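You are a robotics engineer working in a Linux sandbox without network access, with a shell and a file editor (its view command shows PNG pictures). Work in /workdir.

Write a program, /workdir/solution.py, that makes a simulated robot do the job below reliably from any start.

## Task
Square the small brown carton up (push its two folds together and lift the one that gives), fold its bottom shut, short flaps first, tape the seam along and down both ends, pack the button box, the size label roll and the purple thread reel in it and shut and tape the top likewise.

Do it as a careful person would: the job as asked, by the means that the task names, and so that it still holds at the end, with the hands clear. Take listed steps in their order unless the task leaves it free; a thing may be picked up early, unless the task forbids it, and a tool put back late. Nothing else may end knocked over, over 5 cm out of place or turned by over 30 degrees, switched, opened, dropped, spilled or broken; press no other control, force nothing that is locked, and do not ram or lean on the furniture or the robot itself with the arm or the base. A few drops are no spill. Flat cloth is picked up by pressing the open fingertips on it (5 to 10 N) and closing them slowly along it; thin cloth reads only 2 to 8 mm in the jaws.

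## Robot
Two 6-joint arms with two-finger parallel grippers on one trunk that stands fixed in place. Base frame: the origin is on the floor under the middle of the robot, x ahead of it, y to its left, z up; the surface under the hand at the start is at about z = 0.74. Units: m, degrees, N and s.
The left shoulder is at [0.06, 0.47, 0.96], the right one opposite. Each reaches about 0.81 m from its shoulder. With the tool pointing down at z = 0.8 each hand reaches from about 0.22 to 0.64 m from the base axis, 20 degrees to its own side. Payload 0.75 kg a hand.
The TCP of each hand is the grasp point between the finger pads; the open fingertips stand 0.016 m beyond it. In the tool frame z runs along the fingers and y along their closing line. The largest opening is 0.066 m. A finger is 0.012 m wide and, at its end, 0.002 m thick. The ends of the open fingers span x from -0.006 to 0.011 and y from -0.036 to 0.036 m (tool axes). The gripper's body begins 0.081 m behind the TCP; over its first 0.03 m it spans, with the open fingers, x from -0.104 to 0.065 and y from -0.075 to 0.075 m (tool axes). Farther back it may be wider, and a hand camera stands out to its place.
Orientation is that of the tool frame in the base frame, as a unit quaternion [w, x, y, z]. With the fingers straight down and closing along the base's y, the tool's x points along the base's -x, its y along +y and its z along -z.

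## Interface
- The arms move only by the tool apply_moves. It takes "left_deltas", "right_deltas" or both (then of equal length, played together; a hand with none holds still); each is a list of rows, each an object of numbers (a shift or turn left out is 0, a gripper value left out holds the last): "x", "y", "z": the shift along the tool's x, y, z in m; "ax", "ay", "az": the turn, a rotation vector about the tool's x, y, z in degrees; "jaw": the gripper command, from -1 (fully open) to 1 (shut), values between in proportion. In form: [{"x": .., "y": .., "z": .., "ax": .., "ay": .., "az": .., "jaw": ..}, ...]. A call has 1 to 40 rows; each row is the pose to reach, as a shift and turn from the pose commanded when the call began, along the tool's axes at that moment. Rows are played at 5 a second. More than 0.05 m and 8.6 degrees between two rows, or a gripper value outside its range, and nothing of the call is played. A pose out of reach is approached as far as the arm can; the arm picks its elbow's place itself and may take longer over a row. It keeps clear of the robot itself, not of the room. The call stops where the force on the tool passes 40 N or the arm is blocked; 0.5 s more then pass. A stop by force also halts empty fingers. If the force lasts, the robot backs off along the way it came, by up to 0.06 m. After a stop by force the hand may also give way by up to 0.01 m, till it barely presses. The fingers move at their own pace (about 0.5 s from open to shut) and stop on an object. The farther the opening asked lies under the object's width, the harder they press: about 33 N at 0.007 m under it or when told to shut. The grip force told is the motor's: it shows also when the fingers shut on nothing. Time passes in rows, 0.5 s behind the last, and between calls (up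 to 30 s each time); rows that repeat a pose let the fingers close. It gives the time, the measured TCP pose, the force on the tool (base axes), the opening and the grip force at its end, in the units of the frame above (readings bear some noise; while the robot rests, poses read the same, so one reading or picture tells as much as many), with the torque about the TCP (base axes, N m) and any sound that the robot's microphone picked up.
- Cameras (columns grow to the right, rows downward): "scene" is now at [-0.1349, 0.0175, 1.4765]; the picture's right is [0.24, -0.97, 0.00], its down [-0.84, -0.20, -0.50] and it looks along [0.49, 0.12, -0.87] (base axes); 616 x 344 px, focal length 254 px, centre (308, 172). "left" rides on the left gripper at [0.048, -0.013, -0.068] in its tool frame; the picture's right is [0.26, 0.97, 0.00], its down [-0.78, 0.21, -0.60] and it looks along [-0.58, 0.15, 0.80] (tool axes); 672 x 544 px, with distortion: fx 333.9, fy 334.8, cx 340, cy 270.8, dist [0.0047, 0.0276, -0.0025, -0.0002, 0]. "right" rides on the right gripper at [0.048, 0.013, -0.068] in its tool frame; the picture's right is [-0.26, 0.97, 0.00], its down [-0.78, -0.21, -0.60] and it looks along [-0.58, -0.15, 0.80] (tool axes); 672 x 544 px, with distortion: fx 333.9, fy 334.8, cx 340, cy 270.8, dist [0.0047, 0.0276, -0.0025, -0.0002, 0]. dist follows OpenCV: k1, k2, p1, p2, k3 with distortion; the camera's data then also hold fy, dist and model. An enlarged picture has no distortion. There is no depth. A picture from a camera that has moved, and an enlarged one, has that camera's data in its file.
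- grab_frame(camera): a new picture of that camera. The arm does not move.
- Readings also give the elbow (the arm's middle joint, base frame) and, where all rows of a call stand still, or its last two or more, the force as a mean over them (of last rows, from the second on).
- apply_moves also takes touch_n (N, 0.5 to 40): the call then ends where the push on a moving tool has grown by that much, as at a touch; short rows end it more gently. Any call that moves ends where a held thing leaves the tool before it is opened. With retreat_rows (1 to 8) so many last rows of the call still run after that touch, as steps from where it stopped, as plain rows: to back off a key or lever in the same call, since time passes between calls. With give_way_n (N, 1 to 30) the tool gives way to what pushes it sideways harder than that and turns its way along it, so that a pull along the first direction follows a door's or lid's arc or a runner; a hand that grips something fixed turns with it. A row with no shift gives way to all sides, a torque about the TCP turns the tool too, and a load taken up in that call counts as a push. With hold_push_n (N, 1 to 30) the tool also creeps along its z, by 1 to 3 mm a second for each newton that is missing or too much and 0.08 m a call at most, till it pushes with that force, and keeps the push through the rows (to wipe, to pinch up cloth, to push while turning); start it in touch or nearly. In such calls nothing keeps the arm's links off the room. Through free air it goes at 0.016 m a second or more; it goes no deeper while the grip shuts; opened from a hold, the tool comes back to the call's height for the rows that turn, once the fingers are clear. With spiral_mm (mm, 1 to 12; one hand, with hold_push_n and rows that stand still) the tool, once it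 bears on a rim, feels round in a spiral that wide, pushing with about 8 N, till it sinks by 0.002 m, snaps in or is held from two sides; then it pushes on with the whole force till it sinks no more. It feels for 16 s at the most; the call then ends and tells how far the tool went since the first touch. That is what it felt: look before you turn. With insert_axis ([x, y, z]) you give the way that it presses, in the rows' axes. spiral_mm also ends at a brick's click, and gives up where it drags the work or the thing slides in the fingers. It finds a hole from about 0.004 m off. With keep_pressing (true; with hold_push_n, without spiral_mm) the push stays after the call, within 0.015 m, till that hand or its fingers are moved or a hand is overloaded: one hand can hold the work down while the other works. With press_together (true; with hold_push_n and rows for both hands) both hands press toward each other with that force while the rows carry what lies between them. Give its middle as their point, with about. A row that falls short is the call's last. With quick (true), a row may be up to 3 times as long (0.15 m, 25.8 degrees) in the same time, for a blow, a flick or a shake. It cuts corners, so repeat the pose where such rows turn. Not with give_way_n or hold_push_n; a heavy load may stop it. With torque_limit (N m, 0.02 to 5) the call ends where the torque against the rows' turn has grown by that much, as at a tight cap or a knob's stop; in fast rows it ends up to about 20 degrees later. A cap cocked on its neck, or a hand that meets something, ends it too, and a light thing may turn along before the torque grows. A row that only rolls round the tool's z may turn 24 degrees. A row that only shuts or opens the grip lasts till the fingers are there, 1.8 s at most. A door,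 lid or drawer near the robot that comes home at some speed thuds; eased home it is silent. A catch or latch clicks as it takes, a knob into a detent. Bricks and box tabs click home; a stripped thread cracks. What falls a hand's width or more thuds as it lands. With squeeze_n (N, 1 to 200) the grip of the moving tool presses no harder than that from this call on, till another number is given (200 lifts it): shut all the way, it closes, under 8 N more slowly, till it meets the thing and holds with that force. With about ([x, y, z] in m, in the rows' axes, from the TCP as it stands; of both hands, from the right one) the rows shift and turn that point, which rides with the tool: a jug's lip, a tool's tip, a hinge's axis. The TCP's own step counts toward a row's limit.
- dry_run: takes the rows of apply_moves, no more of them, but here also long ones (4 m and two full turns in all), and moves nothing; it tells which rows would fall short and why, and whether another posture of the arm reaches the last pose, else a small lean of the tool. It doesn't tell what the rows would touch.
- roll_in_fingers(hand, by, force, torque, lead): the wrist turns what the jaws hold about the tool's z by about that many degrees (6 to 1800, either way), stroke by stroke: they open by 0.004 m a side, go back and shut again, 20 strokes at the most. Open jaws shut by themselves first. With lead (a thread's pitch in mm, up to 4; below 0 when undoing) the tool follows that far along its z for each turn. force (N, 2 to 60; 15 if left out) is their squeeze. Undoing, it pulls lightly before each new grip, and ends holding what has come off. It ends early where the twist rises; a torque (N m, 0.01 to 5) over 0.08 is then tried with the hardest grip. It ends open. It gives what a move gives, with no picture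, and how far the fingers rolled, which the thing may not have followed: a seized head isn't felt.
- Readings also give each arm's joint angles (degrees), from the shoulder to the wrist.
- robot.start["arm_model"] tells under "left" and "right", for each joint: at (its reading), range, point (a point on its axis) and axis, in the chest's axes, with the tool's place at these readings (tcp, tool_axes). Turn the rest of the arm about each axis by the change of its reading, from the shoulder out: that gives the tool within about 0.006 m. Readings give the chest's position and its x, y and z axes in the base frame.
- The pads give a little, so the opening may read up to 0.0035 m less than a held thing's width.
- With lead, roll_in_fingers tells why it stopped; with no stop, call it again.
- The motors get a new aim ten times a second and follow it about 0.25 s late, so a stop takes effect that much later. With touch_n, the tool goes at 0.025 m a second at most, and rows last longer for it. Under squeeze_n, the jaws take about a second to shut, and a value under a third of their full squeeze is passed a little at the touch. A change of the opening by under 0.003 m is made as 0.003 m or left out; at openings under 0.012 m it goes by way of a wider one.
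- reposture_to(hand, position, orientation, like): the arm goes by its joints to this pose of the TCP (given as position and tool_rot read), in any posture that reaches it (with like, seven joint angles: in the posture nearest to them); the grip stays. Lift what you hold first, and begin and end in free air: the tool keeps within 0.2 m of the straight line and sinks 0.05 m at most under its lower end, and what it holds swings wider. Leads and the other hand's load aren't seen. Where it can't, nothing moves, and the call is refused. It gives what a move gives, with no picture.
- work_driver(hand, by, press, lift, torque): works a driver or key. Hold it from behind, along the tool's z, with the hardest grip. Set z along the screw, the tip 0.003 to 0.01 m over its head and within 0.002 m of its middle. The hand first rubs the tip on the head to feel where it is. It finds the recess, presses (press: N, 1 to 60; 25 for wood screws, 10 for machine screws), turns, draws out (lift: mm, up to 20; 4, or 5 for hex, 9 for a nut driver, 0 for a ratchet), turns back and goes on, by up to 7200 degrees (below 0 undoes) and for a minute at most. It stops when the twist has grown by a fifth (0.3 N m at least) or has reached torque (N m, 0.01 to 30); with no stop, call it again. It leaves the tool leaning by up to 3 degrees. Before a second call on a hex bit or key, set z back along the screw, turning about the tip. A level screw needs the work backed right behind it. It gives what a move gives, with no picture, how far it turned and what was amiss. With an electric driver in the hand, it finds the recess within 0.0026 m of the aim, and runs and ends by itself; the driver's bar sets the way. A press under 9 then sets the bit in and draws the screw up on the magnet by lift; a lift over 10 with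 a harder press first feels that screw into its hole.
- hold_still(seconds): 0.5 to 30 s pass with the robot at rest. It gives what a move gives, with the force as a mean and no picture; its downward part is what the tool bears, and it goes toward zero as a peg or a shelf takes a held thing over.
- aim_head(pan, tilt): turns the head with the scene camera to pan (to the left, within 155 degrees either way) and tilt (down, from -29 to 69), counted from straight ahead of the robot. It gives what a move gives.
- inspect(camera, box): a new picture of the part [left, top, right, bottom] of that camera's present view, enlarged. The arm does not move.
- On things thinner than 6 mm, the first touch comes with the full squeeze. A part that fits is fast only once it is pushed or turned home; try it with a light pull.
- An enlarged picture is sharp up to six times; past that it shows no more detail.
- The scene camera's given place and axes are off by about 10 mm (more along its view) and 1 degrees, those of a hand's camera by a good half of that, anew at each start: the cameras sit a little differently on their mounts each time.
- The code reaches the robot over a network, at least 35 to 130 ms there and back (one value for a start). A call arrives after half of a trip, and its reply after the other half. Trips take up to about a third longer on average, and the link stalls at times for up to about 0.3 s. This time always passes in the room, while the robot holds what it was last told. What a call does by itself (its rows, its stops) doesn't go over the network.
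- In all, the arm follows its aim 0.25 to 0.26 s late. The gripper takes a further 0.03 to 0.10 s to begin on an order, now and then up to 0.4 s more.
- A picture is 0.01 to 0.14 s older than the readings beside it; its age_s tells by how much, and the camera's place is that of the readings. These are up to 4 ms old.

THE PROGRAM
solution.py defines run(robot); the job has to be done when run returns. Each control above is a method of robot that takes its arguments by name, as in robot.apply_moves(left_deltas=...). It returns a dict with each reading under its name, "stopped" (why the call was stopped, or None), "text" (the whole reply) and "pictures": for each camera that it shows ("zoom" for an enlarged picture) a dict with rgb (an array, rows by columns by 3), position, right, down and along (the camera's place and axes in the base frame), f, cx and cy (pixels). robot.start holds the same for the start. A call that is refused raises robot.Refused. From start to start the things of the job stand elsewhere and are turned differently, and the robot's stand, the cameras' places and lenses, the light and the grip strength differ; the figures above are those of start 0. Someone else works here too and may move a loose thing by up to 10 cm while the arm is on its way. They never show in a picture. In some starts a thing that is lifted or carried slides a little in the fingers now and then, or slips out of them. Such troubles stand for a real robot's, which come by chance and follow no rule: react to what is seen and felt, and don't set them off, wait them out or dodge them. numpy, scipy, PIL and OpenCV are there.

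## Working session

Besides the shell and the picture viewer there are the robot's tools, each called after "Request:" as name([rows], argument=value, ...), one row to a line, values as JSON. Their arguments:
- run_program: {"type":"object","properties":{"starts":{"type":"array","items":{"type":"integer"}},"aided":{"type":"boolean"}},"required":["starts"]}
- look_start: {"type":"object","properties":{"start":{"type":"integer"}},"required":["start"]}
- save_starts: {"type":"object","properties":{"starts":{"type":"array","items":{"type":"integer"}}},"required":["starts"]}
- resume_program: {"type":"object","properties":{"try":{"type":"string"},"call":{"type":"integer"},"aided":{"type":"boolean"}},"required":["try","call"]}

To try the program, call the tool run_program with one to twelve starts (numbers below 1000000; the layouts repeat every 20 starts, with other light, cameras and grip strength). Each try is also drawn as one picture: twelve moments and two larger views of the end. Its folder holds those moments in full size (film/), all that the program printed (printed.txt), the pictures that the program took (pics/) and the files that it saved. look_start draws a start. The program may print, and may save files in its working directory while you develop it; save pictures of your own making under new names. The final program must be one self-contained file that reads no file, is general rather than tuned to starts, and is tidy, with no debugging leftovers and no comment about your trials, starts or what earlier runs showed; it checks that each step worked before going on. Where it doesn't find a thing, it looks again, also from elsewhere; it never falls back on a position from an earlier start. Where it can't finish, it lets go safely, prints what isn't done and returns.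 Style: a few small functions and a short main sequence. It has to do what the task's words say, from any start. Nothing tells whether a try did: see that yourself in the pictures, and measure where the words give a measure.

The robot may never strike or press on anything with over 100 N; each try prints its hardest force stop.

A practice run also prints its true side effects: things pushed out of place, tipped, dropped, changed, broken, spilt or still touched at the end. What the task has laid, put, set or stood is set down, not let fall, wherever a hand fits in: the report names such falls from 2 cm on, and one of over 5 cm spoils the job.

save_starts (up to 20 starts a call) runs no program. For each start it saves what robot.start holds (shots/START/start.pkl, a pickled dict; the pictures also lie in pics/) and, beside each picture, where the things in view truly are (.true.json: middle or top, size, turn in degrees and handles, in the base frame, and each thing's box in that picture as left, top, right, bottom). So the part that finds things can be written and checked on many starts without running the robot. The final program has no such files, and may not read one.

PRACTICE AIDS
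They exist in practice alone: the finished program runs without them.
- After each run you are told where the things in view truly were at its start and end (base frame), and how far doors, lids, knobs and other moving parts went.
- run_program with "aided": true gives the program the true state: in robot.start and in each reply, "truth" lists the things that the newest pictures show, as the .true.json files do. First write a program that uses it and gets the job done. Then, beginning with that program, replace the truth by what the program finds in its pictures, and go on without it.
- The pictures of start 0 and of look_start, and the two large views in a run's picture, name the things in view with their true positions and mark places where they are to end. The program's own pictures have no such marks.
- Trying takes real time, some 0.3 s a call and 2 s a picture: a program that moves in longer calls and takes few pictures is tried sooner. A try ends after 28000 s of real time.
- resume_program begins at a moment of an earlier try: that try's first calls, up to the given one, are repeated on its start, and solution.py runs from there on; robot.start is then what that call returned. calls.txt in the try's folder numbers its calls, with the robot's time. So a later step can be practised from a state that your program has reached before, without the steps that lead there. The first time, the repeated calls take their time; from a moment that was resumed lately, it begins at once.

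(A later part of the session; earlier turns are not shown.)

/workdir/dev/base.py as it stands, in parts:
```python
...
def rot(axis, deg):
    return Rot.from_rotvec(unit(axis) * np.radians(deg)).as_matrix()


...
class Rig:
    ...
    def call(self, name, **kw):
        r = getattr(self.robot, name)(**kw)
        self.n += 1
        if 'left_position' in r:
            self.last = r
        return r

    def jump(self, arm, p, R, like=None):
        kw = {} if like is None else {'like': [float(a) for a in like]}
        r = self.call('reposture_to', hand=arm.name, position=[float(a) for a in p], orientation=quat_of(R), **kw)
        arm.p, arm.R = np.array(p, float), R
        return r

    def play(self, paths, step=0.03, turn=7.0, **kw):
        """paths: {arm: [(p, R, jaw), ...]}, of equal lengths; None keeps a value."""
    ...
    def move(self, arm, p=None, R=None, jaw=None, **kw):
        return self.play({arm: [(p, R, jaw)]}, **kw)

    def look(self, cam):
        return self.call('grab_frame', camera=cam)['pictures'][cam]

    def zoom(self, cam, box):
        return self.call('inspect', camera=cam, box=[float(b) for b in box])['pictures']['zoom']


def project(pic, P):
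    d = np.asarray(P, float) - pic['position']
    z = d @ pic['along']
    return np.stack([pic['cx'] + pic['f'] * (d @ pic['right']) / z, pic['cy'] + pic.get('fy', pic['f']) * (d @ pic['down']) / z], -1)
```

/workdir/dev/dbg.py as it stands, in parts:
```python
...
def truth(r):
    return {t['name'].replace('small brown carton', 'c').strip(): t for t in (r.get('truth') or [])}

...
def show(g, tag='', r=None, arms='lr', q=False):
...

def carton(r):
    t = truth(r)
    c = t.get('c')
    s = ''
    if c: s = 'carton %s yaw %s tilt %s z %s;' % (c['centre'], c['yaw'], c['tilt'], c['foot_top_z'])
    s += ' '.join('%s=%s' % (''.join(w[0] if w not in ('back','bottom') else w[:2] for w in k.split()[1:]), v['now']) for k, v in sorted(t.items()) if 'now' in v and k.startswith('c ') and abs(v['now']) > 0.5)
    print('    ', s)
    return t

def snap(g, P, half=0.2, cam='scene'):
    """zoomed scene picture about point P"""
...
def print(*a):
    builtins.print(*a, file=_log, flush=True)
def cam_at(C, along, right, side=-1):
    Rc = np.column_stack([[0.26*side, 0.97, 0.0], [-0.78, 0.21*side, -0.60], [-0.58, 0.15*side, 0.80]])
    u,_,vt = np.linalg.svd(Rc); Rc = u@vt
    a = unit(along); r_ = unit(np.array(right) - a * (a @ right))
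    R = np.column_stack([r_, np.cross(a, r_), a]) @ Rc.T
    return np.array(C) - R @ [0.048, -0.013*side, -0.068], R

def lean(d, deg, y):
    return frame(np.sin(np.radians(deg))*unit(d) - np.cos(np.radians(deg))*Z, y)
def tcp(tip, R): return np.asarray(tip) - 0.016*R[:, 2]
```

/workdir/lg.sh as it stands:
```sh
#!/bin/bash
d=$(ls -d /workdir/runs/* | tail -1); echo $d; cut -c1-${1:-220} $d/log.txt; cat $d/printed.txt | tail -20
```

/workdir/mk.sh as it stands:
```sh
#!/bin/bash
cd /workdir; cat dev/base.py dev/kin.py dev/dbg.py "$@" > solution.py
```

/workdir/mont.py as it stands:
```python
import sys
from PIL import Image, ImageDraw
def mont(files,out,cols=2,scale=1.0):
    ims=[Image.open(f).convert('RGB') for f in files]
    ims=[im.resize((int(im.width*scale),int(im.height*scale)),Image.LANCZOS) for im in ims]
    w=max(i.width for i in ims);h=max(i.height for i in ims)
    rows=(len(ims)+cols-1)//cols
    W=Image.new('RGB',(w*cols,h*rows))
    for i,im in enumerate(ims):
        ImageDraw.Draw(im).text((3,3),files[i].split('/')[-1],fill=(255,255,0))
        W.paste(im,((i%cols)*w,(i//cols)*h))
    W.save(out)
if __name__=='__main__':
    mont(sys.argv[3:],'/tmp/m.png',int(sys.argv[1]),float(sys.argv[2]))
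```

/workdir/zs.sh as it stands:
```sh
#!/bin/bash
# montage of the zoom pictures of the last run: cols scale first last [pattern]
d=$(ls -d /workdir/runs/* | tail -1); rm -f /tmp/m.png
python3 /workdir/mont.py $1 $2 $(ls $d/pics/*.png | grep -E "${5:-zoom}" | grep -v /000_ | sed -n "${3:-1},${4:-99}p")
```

Request:
run_program(starts=[1], aided=true)

```text
start 1: the program ran to its end; ended at 33 s after 20 calls; force stops 0; side effects: parcel left is still touched; picture: runs/010_start1/film.png
truly, at the start (base frame, m): small brown carton middle [0.378, -0.118, 0.742], turned -87.0 degrees; button box middle [0.283, 0.024, 0.756], turned 83.0 degrees; small brown carton inside top [0.336, -0.12, 0.808], turned -87.0 degrees; size label roll middle [0.378, 0.09, 0.755], turned 88.0 degrees; purple thread reel middle [0.532, 0.101, 0.769], turned 134.0 degrees; small brown carton back top flap middle [0.467, -0.243, 0.75], turned to 0.0 degrees (shut 90.0, open 0.0); small brown carton back wall middle [0.386, -0.247, 0.75], turned to 178.0 degrees (shut 90.0, open 0.0); carton leaflet middle [0.61, -0.165, 0.873], turned -89.0 degrees; small brown carton back bottom flap middle [0.305, -0.252, 0.75], turned to 0.0 degrees (shut 90.0, open 0.0); small brown carton front top flap middle [0.46, -0.113, 0.742], turned to 0.0 degrees (shut 90.0, open 0.0); small brown carton left top flap middle [0.454, -0.083, 0.748], turned to 0.0 degrees (shut 90.0, open 0.0); small brown carton left wall middle [0.377, -0.088, 0.748], turned to 2.0 degrees (shut 90.0, open 0.0); green thumb knob middle [0.349, 0.21, 0.757], turned -90.0 degrees; small brown carton front bottom flap middle [0.297, -0.123, 0.742], turned to 0.0 degrees (shut 90.0, open 0.0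); blue thumb knob middle [0.401, 0.21, 0.757], turned -90.0 degrees; small brown carton left bottom flap middle [0.299, -0.092, 0.748], turned to 0.0 degrees (shut 90.0, open 0.0)
truly, at the end (base frame, m): small brown carton middle [0.386, -0.107, 0.742], turned -88.0 degrees; button box middle [0.283, 0.024, 0.756], turned 83.0 degrees; small brown carton inside top [0.344, -0.108, 0.808], turned -88.0 degrees; size label roll middle [0.378, 0.09, 0.755], turned 88.0 degrees; purple thread reel middle [0.532, 0.101, 0.769], turned 134.0 degrees; small brown carton left wall middle [0.385, -0.077, 0.748], turned to 2.0 degrees (shut 90.0, open 0.0); small brown carton left bottom flap middle [0.307, -0.08, 0.748], turned to 0.0 degrees (shut 90.0, open 0.0); small brown carton left top flap middle [0.462, -0.074, 0.748], turned to 0.0 degrees (shut 90.0, open 0.0); small brown carton front bottom flap middle [0.304, -0.11, 0.742], turned to 0.0 degrees (shut 90.0, open 0.0); small brown carton front top flap middle [0.467, -0.104, 0.742], turned to 0.0 degrees (shut 90.0, open 0.0); small brown carton back wall middle [0.39, -0.237, 0.75], turned to 178.0 degrees (shut 90.0, open 0.0); small brown carton right top flap middle [0.468, -0.265, 0.744], turned to -0.0 degrees (shut 90.0, open 0.0); small brown carton back top flap middle [0.471, -0.234, 0.75], turned to 0.0 degrees (shut 90.0, open 0.0); small brown carton back bottom flap middle [0.309, -0.24, 0.75], turned to 0.0 degrees (shut 90.0, open 0.0); blue thumb knob middle [0.401, 0.21, 0.757], turned -90.0 degrees; green thumb knob middle [0.349, 0.21, 0.757], turned -90.0 degrees
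truly, parts that move: small brown carton back top flap turns from 90 (shut) to 0 (open) degrees: 0 at the start, 0 to 0 on the way, 0 at the end; small brown carton back wall turns from 90 (shut) to 0 (open) degrees: 178 at the start, 178 to 178 on the way, 178 at the end; small brown carton back bottom flap turns from 90 (shut) to 0 (open) degrees: 0 at the start, 0 to 0 on the way, 0 at the end; small brown carton front top flap turns from 90 (shut) to 0 (open) degrees: 0 at the start, 0 to 0 on the way, 0 at the end; small brown carton left top flap turns from 90 (shut) to 0 (open) degrees: 0 at the start, 0 to 0 on the way, 0 at the end; small brown carton left wall turns from 90 (shut) to 0 (open) degrees: 2 at the start, 2 to 2 on the way, 2 at the end; small brown carton front bottom flap turns from 90 (shut) to 0 (open) degrees: 0 at the start, 0 to 0 on the way, 0 at the end; small brown carton left bottom flap turns from 90 (shut) to 0 (open) degrees: 0 at the start, 0 to 0 on the way, 0 at the end
```

```bash
cd /workdir; ./lg.sh; ./zs.sh 3 0.7 1 9
```

```text
/workdir/runs/010_start1
#4 above |L 369 -6 772 e -3 2 -6 F 1 -2 4 w66 |R 390 -365 779 e -1 1 0 F 2 0 3 w66
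STOP in row 8 (left hand): the force on the tool changed by as much as was as
#5 touch |L 370 -6 761 e 0 0 0 F 2 -2 1 w66 |R 390 -365 779 e -1 0 0 F 2 -1 0 w66
STOP in row 12 (right hand): the force on the tool changed by as much as was 
#6 touch |L 370 -6 761 e 0 0 0 F -1 1 0 w66 |R 389 -366 756 e 0 0 0 F -2 -1 0 w66
#7  |L 370 -7 761 e 1 -1 8 F -6 7 8 w65 |R 389 -366 756 e 0 0 -2 F 3 1 -5 w66
STOP in row 14 (right hand): the force on the tool changed by as much as was 
#8 in |L 378 -4 761 e 8 3 8 F 2 -2 0 w66 |R 388 -343 756 e 0 0 0 F -2 1 0 w66
     carton [0.385, -0.107, 0.743] yaw -89.0 tilt 1 z [0.74, 0.746];baw=178.0 lw=2.0
#11 arc 15 |L 379 -3 760 e 9 3 7 F 1 -2 1 w66 |R 392 -328 783 e -4 -5 -4 F -1 -1 -6 w66
     carton [0.386, -0.107, 0.742] yaw -88.0 tilt 0 z [0.74, 0.743];baw=178.0 lw=2.0
#13 arc 45 |L 379 -3 760 e 9 3 7 F 2 -2 1 w66 |R 390 -297 834 e -4 -4 -6 F -2 0 -6 w66
     carton [0.386, -0.107, 0.742] yaw -88.0 tilt 0 z [0.74, 0.743];baw=178.0 lw=2.0
#15 arc 85 |L 379 -3 760 e 9 3 7 F 2 -1 0 w66 |R 386 -226 869 e -5 -6 -4 F -2 -1 -3 w66
     carton [0.386, -0.107, 0.742] yaw -88.0 tilt 0 z [0.74, 0.743];baw=178.0 lw=2.0
#17 back |L 379 -3 760 e 9 3 7 F 1 0 0 w66 |R 396 -300 872 e 1 0 -2 F 8 2 -2 w66
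     carton [0.386, -0.107, 0.742] yaw -88.0 tilt 0 z [0.74, 0.743];baw=178.0 lw=2.0
     carton [0.386, -0.107, 0.742] yaw -88.0 tilt 0 z [0.74, 0.743];baw=178.0 lw=2.0
```

View /tmp/m.png

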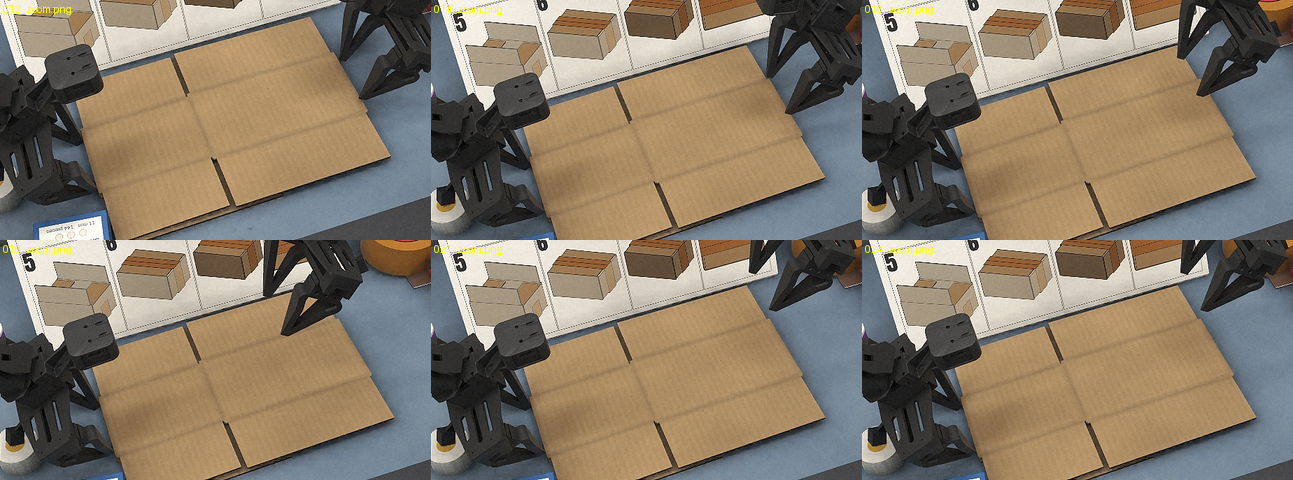

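```bash
cd /workdir; cat > dev/e4.py <<'E'

def run(robot):
    g = Rig(robot)
    g.call('aim_head', pan=-20, tilt=50)
    c = np.array([0.378, -0.118, 0.74]); u = rot(Z, -87) @ X; v = np.cross(Z, u)
    RL = lean(u, 33, -u); RR = lean(-u, 35, -u)
    tl = tcp(c - 0.102*u, RL); tr = tcp(c + 0.24*u, RR)
    g.jump(g.R, tr + 0.1*Z, RR); g.jump(g.L, tl + 0.1*Z, RL)
    g.play({g.L: [(tl + 0.025*Z, None, 1)], g.R: [(tr + 0.025*Z, None, 1)]}); show(g, 'above', q=True)
    for a in (g.L, g.R):
        r = g.move(a, a.p - 0.04*Z, step=0.003, touch_n=12); show(g, 'touch', r)
    g.play({g.L: [(g.L.p - 0.006*Z,)], g.R: [(g.R.p + 0.001*Z,)]}); show(g)
    r = g.move(g.R, g.R.p - 0.045*u, step=0.003, touch_n=14); show(g, 'in', r)
    t = truth(snap(g, c + 0.06*u, 0.25))
    c = np.array(t['c']['centre']); c[2] = 0.74
    hinge = c + 0.095*u
    z0 = g.R.p[2] - tr[2]
    def at(a, r=0.114):
        return (tcp(hinge + r*(np.cos(np.radians(a))*u + np.sin(np.radians(a))*Z) + z0*Z, RR),)
    for a0, a1 in ((0, 15), (15, 45), (45, 85)):
        g.play({g.R: [at(a) for a in np.linspace(a0, a1, 8)]}); show(g, 'arc %d' % a1)
        snap(g, c + 0.06*u + 0.05*Z, 0.25)
    g.move(g.R, g.R.p + 0.08*u, step=0.01); show(g, 'back')
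    snap(g, c + 0.06*u + 0.05*Z, 0.25)
    g.call('hold_still', seconds=5)
    snap(g, c + 0.06*u + 0.05*Z, 0.25)
E
./mk.sh dev/e4.py
```

```text
(no output)
```

Request:
run_program(starts=[1], aided=true)

```text
start 1: the program ran to its end; ended at 32 s after 20 calls; force stops 0; side effects: none; picture: runs/011_start1/film.png
truly, at the start (base frame, m): small brown carton middle [0.378, -0.118, 0.742], turned -87.0 degrees; button box middle [0.283, 0.024, 0.756], turned 83.0 degrees; small brown carton inside top [0.336, -0.12, 0.808], turned -87.0 degrees; size label roll middle [0.378, 0.09, 0.755], turned 88.0 degrees; purple thread reel middle [0.532, 0.101, 0.769], turned 134.0 degrees; small brown carton back top flap middle [0.467, -0.243, 0.75], turned to 0.0 degrees (shut 90.0, open 0.0); small brown carton back wall middle [0.386, -0.247, 0.75], turned to 178.0 degrees (shut 90.0, open 0.0); carton leaflet middle [0.61, -0.165, 0.873], turned -89.0 degrees; small brown carton back bottom flap middle [0.305, -0.252, 0.75], turned to 0.0 degrees (shut 90.0, open 0.0); small brown carton front top flap middle [0.46, -0.113, 0.742], turned to 0.0 degrees (shut 90.0, open 0.0); small brown carton left top flap middle [0.454, -0.083, 0.748], turned to 0.0 degrees (shut 90.0, open 0.0); small brown carton left wall middle [0.377, -0.088, 0.748], turned to 2.0 degrees (shut 90.0, open 0.0); green thumb knob middle [0.349, 0.21, 0.757], turned -90.0 degrees; small brown carton front bottom flap middle [0.297, -0.123, 0.742], turned to 0.0 degrees (shut 90.0, open 0.0); blue thumb knob middle [0.401, 0.21, 0.757], turned -90.0 degrees; small brown carton left bottom flap middle [0.299, -0.092, 0.748], turned to 0.0 degrees (shut 90.0,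 open 0.0)
truly, at the end (base frame, m): small brown carton middle [0.393, -0.095, 0.742], turned -87.0 degrees; button box middle [0.284, 0.033, 0.756], turned 91.0 degrees; small brown carton inside top [0.351, -0.097, 0.808], turned -87.0 degrees; size label roll middle [0.378, 0.09, 0.755], turned 88.0 degrees; purple thread reel middle [0.532, 0.101, 0.769], turned 134.0 degrees; small brown carton left wall middle [0.391, -0.065, 0.748], turned to 2.0 degrees (shut 90.0, open 0.0); small brown carton left bottom flap middle [0.314, -0.068, 0.748], turned to -0.4 degrees (shut 90.0, open 0.0); small brown carton left top flap middle [0.469, -0.061, 0.748], turned to -0.3 degrees (shut 90.0, open 0.0); small brown carton front bottom flap middle [0.311, -0.098, 0.742], turned to 0.8 degrees (shut 90.0, open 0.0); small brown carton front top flap middle [0.474, -0.091, 0.742], turned to 0.7 degrees (shut 90.0, open 0.0); red tape gun middle [0.503, -0.476, 0.769], turned 1.0 degrees; small brown carton right wall middle [0.4, -0.255, 0.744], turned to 2.0 degrees (shut 90.0, open 0.0); small brown carton right top flap middle [0.478, -0.251, 0.744], turned to 0.4 degrees (shut 90.0, open 0.0); small brown carton back wall middle [0.399, -0.224, 0.75], turned to 178.0 degrees (shut 90.0, open 0.0); blue thumb knob middle [0.401, 0.21, 0.757], turned -90.0 degrees; green thumb knob middle [0.349, 0.21, 0.757], turned -90.0 degrees
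truly, parts that move: small brown carton back top flap turns from 90 (shut) to 0 (open) degrees: 0 at the start, -0.9 to 0 on the way, -0.9 at the end; small brown carton back wall turns from 90 (shut) to 0 (open) degrees: 178 at the start, 178 to 178 on the way, 178 at the end; small brown carton back bottom flap turns from 90 (shut) to 0 (open) degrees: 0 at the start, 0 to 0 on the way, 0 at the end; small brown carton front top flap turns from 90 (shut) to 0 (open) degrees: 0 at the start, 0 to 0.7 on the way, 0.7 at the end; small brown carton left top flap turns from 90 (shut) to 0 (open) degrees: 0 at the start, -0.3 to 0 on the way, -0.3 at the end; small brown carton left wall turns from 90 (shut) to 0 (open) degrees: 2 at the start, 2 to 2 on the way, 2 at the end; small brown carton front bottom flap turns from 90 (shut) to 0 (open) degrees: 0 at the start, 0 to 0.8 on the way, 0.8 at the end; small brown carton left bottom flap turns from 90 (shut) to 0 (open) degrees: 0 at the start, -0.4 to 0 on the way, -0.4 at the end
```

```bash
cd /workdir; ./lg.sh; ./zs.sh 3 0.7 1 9
```

```text
/workdir/runs/011_start1
#4 above |L 368 -6 773 e -4 2 -6 F 1 -2 3 w0 q 50 44 87 41 30 20 |R 390 -366 779 e -2 0 1 F 2 0 3 w0 q -2 26 124 51 47 -46
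STOP in row 9 (left hand): the force on the tool changed by as much as was as
#5 touch |L 368 -5 756 e 0 0 0 F -1 1 -1 w0 |R 389 -366 778 e -2 1 -1 F 1 0 1 w0
STOP in row 13 (right hand): the force on the tool changed by as much as was 
#6 touch |L 368 -4 756 e 0 0 0 F -2 3 0 w0 |R 386 -366 747 e 0 0 0 F 4 -2 1 w0
#7  |L 368 -5 756 e 0 0 6 F -4 5 7 w0 |R 386 -366 747 e 0 0 -1 F 5 0 -1 w0
STOP in row 15 (right hand): the force on the tool changed by as much as was 
#8 in |L 368 -5 756 e 1 0 6 F -1 1 0 w0 |R 386 -343 748 e 0 0 0 F -4 0 1 w0
     carton [0.379, -0.108, 0.742] yaw -87.0 tilt 0 z [0.74, 0.744];baw=178.0 lw=2.0
#11 arc 15 |L 373 -2 756 e 5 3 6 F 2 1 3 w0 |R 391 -338 772 e 1 -16 -5 F 2 -8 -6 w0
     carton [0.383, -0.104, 0.749] yaw -87.0 tilt 4 z [0.74, 0.758];baw=178.0 lw=2.0
#13 arc 45 |L 379 4 756 e 11 9 6 F 2 6 5 w0 |R 398 -324 822 e 9 -32 -7 F -1 -18 -2 w0 r -1 0 -3
     carton [0.389, -0.096, 0.764] yaw -86.0 tilt 13 z [0.74, 0.787];baw=178.0 lw=2.0
STOP in row 8 (right hand): the arm was blocked; the commanded pose is now th
#15 arc 85 |L 386 12 756 e 18 16 6 F 3 -2 0 w0 |R 415 -307 854 e 0 0 0 F 2 0 2 w0
     carton [0.399, -0.086, 0.773] yaw -84.0 tilt 19 z [0.74, 0.806];baw=178.0 lw=2.0
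#17 back |L 386 12 756 e 18 16 6 F 2 -1 -1 w0 |R 414 -384 852 e -5 3 -2 F -6 1 2 w0
     carton [0.393, -0.095, 0.742] yaw -87.0 tilt 0 z [0.74, 0.743];batf=-0.9 baw=178.0 fbof=0.8 ftf=0.7 lw=2.0
     carton [0.393, -0.095, 0.742] yaw -87.0 tilt 0 z [0.74, 0.743];batf=-0.9 baw=178.0 fbof=0.8 ftf=0.7 lw=2.0
```

View /tmp/m.png

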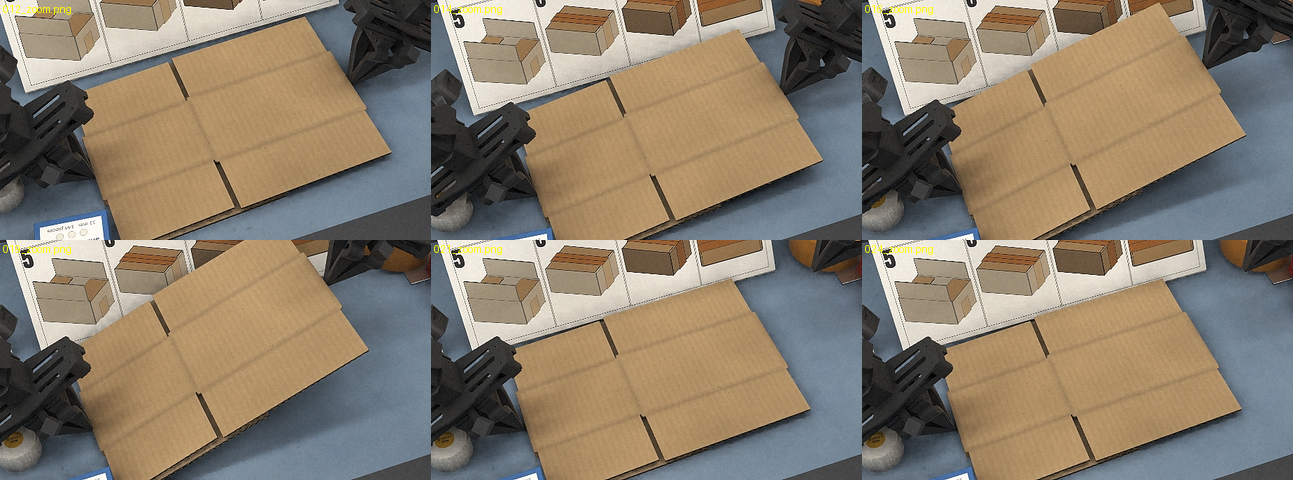

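```bash
cd /workdir; cat > dev/e5.py <<'E'

def run(robot):
    g = Rig(robot)
    g.call('aim_head', pan=-20, tilt=50)
    c = np.array([0.378, -0.118, 0.74]); u = rot(Z, -87) @ X; v = np.cross(Z, u)
    for arm, H, C in ((g.R, c + 0.224*u - 0.048*v + 0.006*Z, [0.27, -0.50, 0.87]), (g.L, c - 0.095*u - 0.048*v + 0.004*Z, [0.29, 0.14, 0.90])):
        p, R = cam_at(C, H - C, np.cross(H - C, -Z), -1 if arm is g.R else 1)
        try: g.jump(arm, p, R)
        except robot.Refused as e: print(e); continue
        uu, vv = project(g.look(arm.name), H)
        g.zoom(arm.name, [int(uu-70), int(vv-56), int(uu+70), int(vv+56)])
    first = True
    for al, ar in ((22, 22), (10, 10), (33, 35)):
        RL = lean(u, al, -u); RR = lean(-u, ar, -u)
        tl = tcp(c - 0.105*u, RL); tr = tcp(c + 0.24*u, RR)
        if first:
            g.jump(g.R, tr + 0.1*Z, RR); g.jump(g.L, tl + 0.1*Z, RL); first = False
        g.play({g.L: [(tl + 0.025*Z, RL, 1)], g.R: [(tr + 0.025*Z, RR, 1)]})
        for a in (g.L, g.R):
            r = g.move(a, a.p - 0.04*Z, step=0.003, touch_n=12)
        show(g, 'touch %d %d' % (al, ar))
        snap(g, c + 0.06*u, 0.25)
        g.play({g.L: [(g.L.p - 0.004*Z,)], g.R: [(g.R.p + 0.001*Z,)]})
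        r = g.move(g.R, g.R.p - 0.035*u, step=0.004); show(g, 'in', r); carton(r)
        for k in range(5):
            r = g.play({g.L: [(g.L.p + 0.006*u - 0.004*v,)], g.R: [(g.R.p - 0.009*u + 0.004*Z,)]}); show(g, 'push', r); t = carton(r)
            if r['stopped'] or t['c left wall']['now'] > 5: break
        t = truth(snap(g, c + 0.06*u, 0.25))
        if t['c left wall']['now'] > 5: break
        g.play({g.L: [(g.L.pos - 0.01*u + 0.01*Z,)], g.R: [(g.R.pos + 0.02*u + 0.01*Z,)]})
        t = truth(snap(g, c + 0.06*u, 0.25))
        c = np.array(t['c']['centre']); c[2] = 0.74; u = rot(Z, t['c']['yaw']) @ X
E
./mk.sh dev/e5.py
```

```text
(no output)
```

Request:
run_program(starts=[1], aided=true)

```text
start 1: the program ran to its end; ended at 58 s after 51 calls; force stops 3, the hardest at 40 N; side effects: parcel is still touched; picture: runs/012_start1/film.png
truly, at the start (base frame, m): small brown carton middle [0.378, -0.118, 0.742], turned -87.0 degrees; button box middle [0.283, 0.024, 0.756], turned 83.0 degrees; small brown carton inside top [0.336, -0.12, 0.808], turned -87.0 degrees; size label roll middle [0.378, 0.09, 0.755], turned 88.0 degrees; purple thread reel middle [0.532, 0.101, 0.769], turned 134.0 degrees; small brown carton back top flap middle [0.467, -0.243, 0.75], turned to 0.0 degrees (shut 90.0, open 0.0); small brown carton back wall middle [0.386, -0.247, 0.75], turned to 178.0 degrees (shut 90.0, open 0.0); carton leaflet middle [0.61, -0.165, 0.873], turned -89.0 degrees; small brown carton back bottom flap middle [0.305, -0.252, 0.75], turned to 0.0 degrees (shut 90.0, open 0.0); small brown carton front top flap middle [0.46, -0.113, 0.742], turned to 0.0 degrees (shut 90.0, open 0.0); small brown carton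 left top flap middle [0.454, -0.083, 0.748], turned to 0.0 degrees (shut 90.0, open 0.0); small brown carton left wall middle [0.377, -0.088, 0.748], turned to 2.0 degrees (shut 90.0, open 0.0); green thumb knob middle [0.349, 0.21, 0.757], turned -90.0 degrees; small brown carton front bottom flap middle [0.297, -0.123, 0.742], turned to 0.0 degrees (shut 90.0, open 0.0); blue thumb knob middle [0.401, 0.21, 0.757], turned -90.0 degrees; small brown carton left bottom flap middle [0.299, -0.092, 0.748], turned to 0.0 degrees (shut 90.0, open 0.0)
truly, at the end (base frame, m): small brown carton middle [0.387, -0.074, 0.743], turned -83.0 degrees; button box middle [0.278, 0.045, 0.756], turned 94.0 degrees; small brown carton inside top [0.346, -0.079, 0.81], turned -83.0 degrees; size label roll middle [0.378, 0.09, 0.755], turned 88.0 degrees; purple thread reel middle [0.532, 0.101, 0.769], turned 134.0 degrees; small brown carton left wall middle [0.384, -0.044, 0.75], turned to 2.0 degrees (shut 90.0, open 0.0); small brown carton right wall middle [0.406, -0.233, 0.743], turned to 2.0 degrees (shut 90.0, open 0.0); small brown carton left top flap middle [0.461, -0.035, 0.749], turned to 0.0 degrees (shut 90.0, open 0.0); small brown carton left bottom flap middle [0.307, -0.053, 0.75], turned to 0.0 degrees (shut 90.0, open 0.0); small brown carton front top flap middle [0.468, -0.065, 0.743], turned to 0.0 degrees (shut 90.0, open 0.0); small brown carton back wall middle [0.402, -0.203, 0.75], turned to 178.0 degrees (shut 90.0, open 0.0); small brown carton front bottom flap middle [0.307, -0.083, 0.743], turned to 0.1 degrees (shut 90.0, open 0.0); small brown carton back top flap middle [0.483, -0.194, 0.751], turned to -1.4 degrees (shut 90.0, open 0.0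); small brown carton back bottom flap middle [0.321, -0.212, 0.75], turned to 0.0 degrees (shut 90.0, open 0.0); red tape gun middle [0.503, -0.476, 0.769], turned 1.0 degrees; blue thumb knob middle [0.401, 0.21, 0.757], turned -90.0 degrees
truly, parts that move: small brown carton back top flap turns from 90 (shut) to 0 (open) degrees: 0 at the start, -1.4 to 0 on the way, -1.4 at the end; small brown carton back wall turns from 90 (shut) to 0 (open) degrees: 178 at the start, 178 to 178 on the way, 178 at the end; small brown carton back bottom flap turns from 90 (shut) to 0 (open) degrees: 0 at the start, 0 to 0 on the way, 0 at the end; small brown carton front top flap turns from 90 (shut) to 0 (open) degrees: 0 at the start, 0 to 0 on the way, 0 at the end; small brown carton left top flap turns from 90 (shut) to 0 (open) degrees: 0 at the start, 0 to 0 on the way, 0 at the end; small brown carton left wall turns from 90 (shut) to 0 (open) degrees: 2 at the start, 2 to 2 on the way, 2 at the end; small brown carton front bottom flap turns from 90 (shut) to 0 (open) degrees: 0 at the start, 0 to 0.1 on the way, 0.1 at the end; small brown carton left bottom flap turns from 90 (shut) to 0 (open) degrees: 0 at the start, 0 to 0 on the way, 0 at the end
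```

```bash
cd /workdir; ./lg.sh; ./zs.sh 2 0.8 1 4
```

```text
/workdir/runs/012_start1
STOP in row 10 (left hand): the force on the tool changed by as much as was a
STOP in row 14 (right hand): the force on the tool changed by as much as was 
#12 touch 22 22 |L 369 -4 758 e 0 0 0 F 3 -3 0 w0 |R 390 -366 751 e 0 0 0 F -2 0 1 w0
     carton [0.378, -0.118, 0.742] yaw -87.0 tilt 0 z [0.74, 0.743];baw=178.0 lw=2.0 rw=2.0
#16 in |L 370 -4 757 e 1 -1 4 F -2 2 2 w0 |R 386 -335 752 e -2 -4 0 F -6 -4 2 w0
     carton [0.379, -0.103, 0.742] yaw -87.0 tilt 0 z [0.74, 0.743];baw=178.0 lw=2.0 rw=2.0
#17 push |L 370 -4 757 e 5 6 4 F -9 14 7 w0 |R 387 -334 752 e 0 -12 -4 F -4 -8 -2 w0
     carton [0.38, -0.102, 0.742] yaw -87.0 tilt 0 z [0.74, 0.744];baw=178.0 lw=2.0 rw=2.0
#18 push |L 372 -5 757 e 11 11 4 F -10 20 10 w0 |R 388 -335 753 e 1 -22 -7 F -1 -12 -6 w0
     carton [0.381, -0.103, 0.742] yaw -87.0 tilt 0 z [0.74, 0.744];baw=178.0 lw=2.0 rw=2.0
#19 push |L 374 -6 758 e 16 17 4 F -12 28 14 w0 |R 392 -335 755 e 5 -31 -9 F 0 -17 -6 w0 r -2 1 -3
     carton [0.383, -0.103, 0.742] yaw -87.0 tilt 0 z [0.74, 0.745];baw=178.0 lw=2.0 rw=2.0
#20 push |L 374 -6 758 e 21 22 4 F -13 30 16 w0 |R 395 -334 758 e 9 -39 -10 F 0 -23 -5 w0 r -2 0 -4
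     carton [0.385, -0.103, 0.743] yaw -86.0 tilt 1 z [0.74, 0.747];baw=178.0 lw=2.0 rw=2.0
STOP in row 1 (left hand): the force on the tool passed its limit at 40 N (th
#21 push |L 375 -6 757 e 0 0 0 F 6 -7 2 w0 |R 399 -336 760 e 0 0 0 F 4 0 2 w0
     carton [0.387, -0.104, 0.744] yaw -86.0 tilt 1 z [0.74, 0.748];baw=178.0 lw=2.0 rw=2.0
     carton [0.387, -0.104, 0.744] yaw -86.0 tilt 1 z [0.74, 0.748];baw=178.0 lw=2.0 rw=2.0
     carton [0.386, -0.104, 0.742] yaw -86.0 tilt 0 z [0.74, 0.743];baw=178.0 lw=2.0 rw=2.0
STOP in row 13 (left hand): the force on the tool changed by as much as was a
STOP in row 11 (right hand): the force on the tool changed by as much as was 
#27 touch 10 10 |L 379 3 758 e 0 0 0 F 4 -4 -1 w0 |R 396 -349 754 e 0 0 0 F -1 0 -1 w0
     carton [0.386, -0.104, 0.742] yaw -86.0 tilt 0 z [0.74, 0.743];baw=178.0 lw=2.0 rw=2.0
#30 in |L 380 3 758 e 1 -1 4 F 2 -2 3 w0 |R 391 -322 757 e -2 -8 2 F -8 -8 4 w0
     carton [0.386, -0.093, 0.742] yaw -86.0 tilt 0 z [0.74, 0.744];baw=178.0 lw=2.0 rw=2.0
#31 push |L 380 4 758 e 4 7 4 F -7 14 4 w0 |R 389 -320 757 e -4 -15 -2 F -5 -9 -1 w0
     carton [0.386, -0.091, 0.742] yaw -86.0 tilt 0 z [0.74, 0.744];baw=178.0 lw=2.0 rw=2.0
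#32 push |L 381 4 758 e 8 13 4 F -11 21 9 w0 |R 391 -320 758 e -1 -24 -5 F -3 -14 -3 w0
     carton [0.386, -0.091, 0.742] yaw -86.0 tilt 0 z [0.74, 0.745];baw=178.0 lw=2.0 rw=2.0
#33 push |L 381 4 758 e 12 19 4 F -13 26 12 w0 |R 393 -319 760 e 1 -32 -7 F -3 -18 -4 w0 r -2 1 -2
     carton [0.387, -0.091, 0.743] yaw -86.0 tilt 1 z [0.74, 0.746];baw=178.0 lw=2.0 rw=2.0
STOP in row 1 (left hand): the force on the tool passed its limit at 40 N (th
#34 push |L 381 4 758 e 0 0 0 F 3 -4 2 w0 |R 395 -320 762 e 0 0 0 F 1 1 -1 w0
     carton [0.387, -0.091, 0.742] yaw -85.0 tilt 0 z [0.74, 0.743];baw=178.0 lw=2.0 rw=2.0
     carton [0.387, -0.091, 0.742] yaw -85.0 tilt 0 z [0.74, 0.743];baw=178.0 lw=2.0 rw=2.0
     carton [0.387, -0.091, 0.742] yaw -85.0 tilt 0 z [0.74, 0.743];baw=178.0 lw=2.0 rw=2.0
STOP in row 13 (left hand): the force on the tool changed by as much as was a
STOP in row 14 (right hand): the force on the tool changed by as much as was 
#40 touch 33 35 |L 376 20 755 e 0 0 0 F 1 -1 1 w0 |R 403 -336 747 e 0 0 0 F 0 -2 2 w0
     carton [0.387, -0.091, 0.742] yaw -85.0 tilt 0 z [0.74, 0.743];baw=178.0 lw=2.0 rw=2.0
#43 in |L 378 21 755 e 2 0 4 F -2 3 4 w0 |R 405 -317 747 e 5 -16 -1 F -3 -11 6 w0
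     carton [0.386, -0.084, 0.742] yaw -85.0 tilt 0 z [0.74, 0.744];baw=178.0 lw=2.0 rw=2.0
#44 push |L 378 21 755 e 6 7 4 F -5 11 9 w0 |R 406 -316 747 e 7 -24 -5 F -1 -14 0 w0
     carton [0.386, -0.083, 0.742] yaw -85.0 tilt 0 z [0.74, 0.744];batf=-0.6 baw=178.0 lw=2.0 rw=2.0
#45 push |L 380 21 755 e 12 13 4 F -10 22 14 w0 |R 408 -315 748 e 10 -32 -8 F 3 -17 -4 w0 r -1 0 -3
     carton [0.388, -0.083, 0.742] yaw -85.0 tilt 0 z [0.74, 0.744];batf=-1.0 baw=178.0 lw=2.0 rw=2.0
#46 push |L 382 21 755 e 17 19 4 F -11 25 17 w0 |R 412 -315 750 e 14 -41 -10 F 1 -22 -5 w0 r -2 0 -4
     carton [0.39, -0.083, 0.742] yaw -84.0 tilt 0 z [0.74, 0.745];batf=-1.0 baw=178.0 lw=2.0 rw=2.0
#47 push |L 382 20 755 e 20 25 4 F -12 31 20 w0 |R 415 -314 754 e 18 -49 -10 F 2 -26 -5 w0 r -2 0 -6
     carton [0.392, -0.082, 0.743] yaw -84.0 tilt 1 z [0.74, 0.747];batf=-1.0 baw=178.0 lw=2.0 rw=2.0
STOP in row 1 (left hand): the force on the tool passed its limit at 40 N (th
#48 push |L 382 20 755 e 0 0 0 F 2 0 2 w0 |R 416 -315 754 e 0 0 0 F 1 -1 1 w0
     carton [0.392, -0.082, 0.744] yaw -83.0 tilt 1 z [0.74, 0.747];batf=-1.4 baw=178.0 lw=2.0 rw=2.0
     carton [0.392, -0.082, 0.744] yaw -83.0 tilt 1 z [0.74, 0.747];batf=-1.4 baw=178.0 lw=2.0 rw=2.0
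     carton [0.387, -0.074, 0.743] yaw -83.0 tilt 1 z [0.74, 0.746];batf=-1.4 baw=178.0 lw=2.0 rw=2.0
```

View /tmp/m.png

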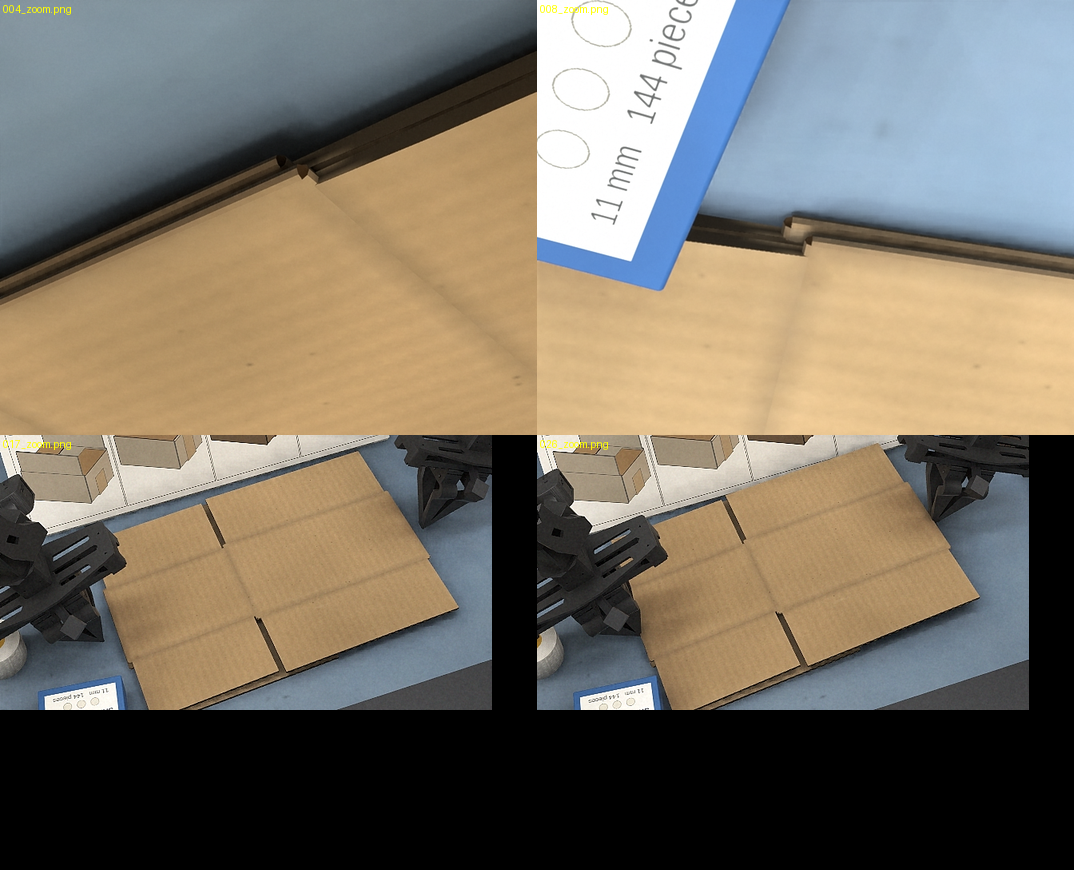

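```bash
cd /workdir; cat > dev/e5.py <<'E'

def run(robot):
    g = Rig(robot)
    g.call('aim_head', pan=-20, tilt=50)
    c = np.array([0.378, -0.118, 0.74]); u = rot(Z, -87) @ X; v = np.cross(Z, u)
    first = True
    for hr, who in ((0.005, 'R'), (0.007, 'R'), (0.003, 'R'), (0.005, 'L')):
        RL = lean(u, 35, -u); RR = lean(-u, 42, -u)
        tl = tcp(c - 0.100*u, RL); tr = tcp(c + 0.24*u, RR)
        if first:
            g.jump(g.R, tr + 0.1*Z, RR); g.jump(g.L, tl + 0.1*Z, RL); first = False
        g.play({g.L: [(tl + 0.025*Z, RL, 1)], g.R: [(tr + 0.025*Z, RR, 1)]})
        for a in (g.L, g.R):
            r = g.move(a, a.p - 0.04*Z, step=0.003, touch_n=12)
        show(g, 'touch %g %s' % (hr, who))
        z0 = g.R.pos[2]
        snap(g, c + 0.06*u, 0.25)
        g.play({g.L: [(g.L.p - 0.003*Z,)], g.R: [(g.R.p + (hr + 0.002)*Z - 0.004*u,)]})
        for k in range(2):
            g.move(g.R, g.R.p + (z0 + hr - g.R.pos[2])*Z - 0.004*u)
        show(g, 'raised', arms='r')
        r = g.move(g.R, g.R.p - 0.025*u, step=0.004); show(g, 'in', r); carton(r)
        for k in range(4):
            r = g.play({g.L: [(g.L.p + 0.005*u - 0.003*v + 0.004*Z*(who == 'L'),)], g.R: [(g.R.p - 0.009*u + 0.004*Z*(who == 'R'),)]}); show(g, 'push', r); t = carton(r)
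            if r['stopped'] or t['c left wall']['now'] > 5: break
        t = truth(snap(g, c + 0.06*u, 0.25))
        if t['c left wall']['now'] > 5: break
        g.play({g.L: [(g.L.pos - 0.003*u + 0.02*Z,)], g.R: [(g.R.pos + 0.02*u + 0.01*Z,)]})
        t = truth(g.last)
        c = np.array(t['c']['centre']); c[2] = 0.74; u = rot(Z, t['c']['yaw']) @ X
E
./mk.sh dev/e5.py; sed -i 's/^def carton(r):/def carton(r, quiet=False):/' dev/dbg.py
```

```text
(no output)
```

Request:
run_program(starts=[1], aided=true)

```text
start 1: the program ran to its end; ended at 65 s after 60 calls; force stops 0; side effects: none; picture: runs/013_start1/film.png
truly, at the start (base frame, m): small brown carton middle [0.378, -0.118, 0.742], turned -87.0 degrees; button box middle [0.283, 0.024, 0.756], turned 83.0 degrees; small brown carton inside top [0.336, -0.12, 0.808], turned -87.0 degrees; size label roll middle [0.378, 0.09, 0.755], turned 88.0 degrees; purple thread reel middle [0.532, 0.101, 0.769], turned 134.0 degrees; small brown carton back top flap middle [0.467, -0.243, 0.75], turned to 0.0 degrees (shut 90.0, open 0.0); small brown carton back wall middle [0.386, -0.247, 0.75], turned to 178.0 degrees (shut 90.0, open 0.0); carton leaflet middle [0.61, -0.165, 0.873], turned -89.0 degrees; small brown carton back bottom flap middle [0.305, -0.252, 0.75], turned to 0.0 degrees (shut 90.0, open 0.0); small brown carton front top flap middle [0.46, -0.113, 0.742], turned to 0.0 degrees (shut 90.0, open 0.0); small brown carton left top flap middle [0.454, -0.083, 0.748], turned to 0.0 degrees (shut 90.0, open 0.0); small brown carton left wall middle [0.377, -0.088, 0.748], turned to 2.0 degrees (shut 90.0, open 0.0); green thumb knob middle [0.349, 0.21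, 0.757], turned -90.0 degrees; small brown carton front bottom flap middle [0.297, -0.123, 0.742], turned to 0.0 degrees (shut 90.0, open 0.0); blue thumb knob middle [0.401, 0.21, 0.757], turned -90.0 degrees; small brown carton left bottom flap middle [0.299, -0.092, 0.748], turned to 0.0 degrees (shut 90.0, open 0.0)
truly, at the end (base frame, m): small brown carton middle [0.376, -0.163, 0.742], turned -82.0 degrees; button box middle [0.283, 0.024, 0.756], turned 83.0 degrees; small brown carton inside top [0.335, -0.169, 0.808], turned -82.0 degrees; size label roll middle [0.378, 0.09, 0.755], turned 88.0 degrees; purple thread reel middle [0.532, 0.101, 0.769], turned 134.0 degrees; small brown carton back wall middle [0.393, -0.292, 0.75], turned to 178.0 degrees (shut 90.0, open 0.0); small brown carton left wall middle [0.372, -0.133, 0.748], turned to 2.0 degrees (shut 90.0, open 0.0); small brown carton right bottom flap middle [0.32, -0.332, 0.744], turned to 0.0 degrees (shut 90.0, open 0.0); small brown carton left bottom flap middle [0.296, -0.143, 0.748], turned to 0.0 degrees (shut 90.0, open 0.0); small brown carton back top flap middle [0.474, -0.281, 0.75], turned to 0.0 degrees (shut 90.0, open 0.0); small brown carton back bottom flap middle [0.313, -0.303, 0.75], turned to 0.0 degrees (shut 90.0, open 0.0); small brown carton left top flap middle [0.449, -0.123, 0.748], turned to 0.0 degrees (shut 90.0, open 0.0); small brown carton front bottom flap middle [0.296, -0.174, 0.742], turned to 0.0 degrees (shut 90.0, open 0.0); small brown carton front top flap middle [0.457, -0.153, 0.742], turned to 0.0 degrees (shut 90.0, open 0.0); red tape gun middle [0.505, -0.474, 0.769], turned 7.0 degrees; green thumb knob middle [0.349, 0.21, 0.757],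 turned -90.0 degrees
truly, parts that move: small brown carton back top flap turns from 90 (shut) to 0 (open) degrees: 0 at the start, 0 to 0 on the way, 0 at the end; small brown carton back wall turns from 90 (shut) to 0 (open) degrees: 178 at the start, 178 to 178 on the way, 178 at the end; small brown carton back bottom flap turns from 90 (shut) to 0 (open) degrees: 0 at the start, 0 to 0 on the way, 0 at the end; small brown carton front top flap turns from 90 (shut) to 0 (open) degrees: 0 at the start, 0 to 0 on the way, 0 at the end; small brown carton left top flap turns from 90 (shut) to 0 (open) degrees: 0 at the start, 0 to 0 on the way, 0 at the end; small brown carton left wall turns from 90 (shut) to 0 (open) degrees: 2 at the start, 2 to 2 on the way, 2 at the end; small brown carton front bottom flap turns from 90 (shut) to 0 (open) degrees: 0 at the start, 0 to 0 on the way, 0 at the end; small brown carton left bottom flap turns from 90 (shut) to 0 (open) degrees: 0 at the start, 0 to 0 on the way, 0 at the end
```

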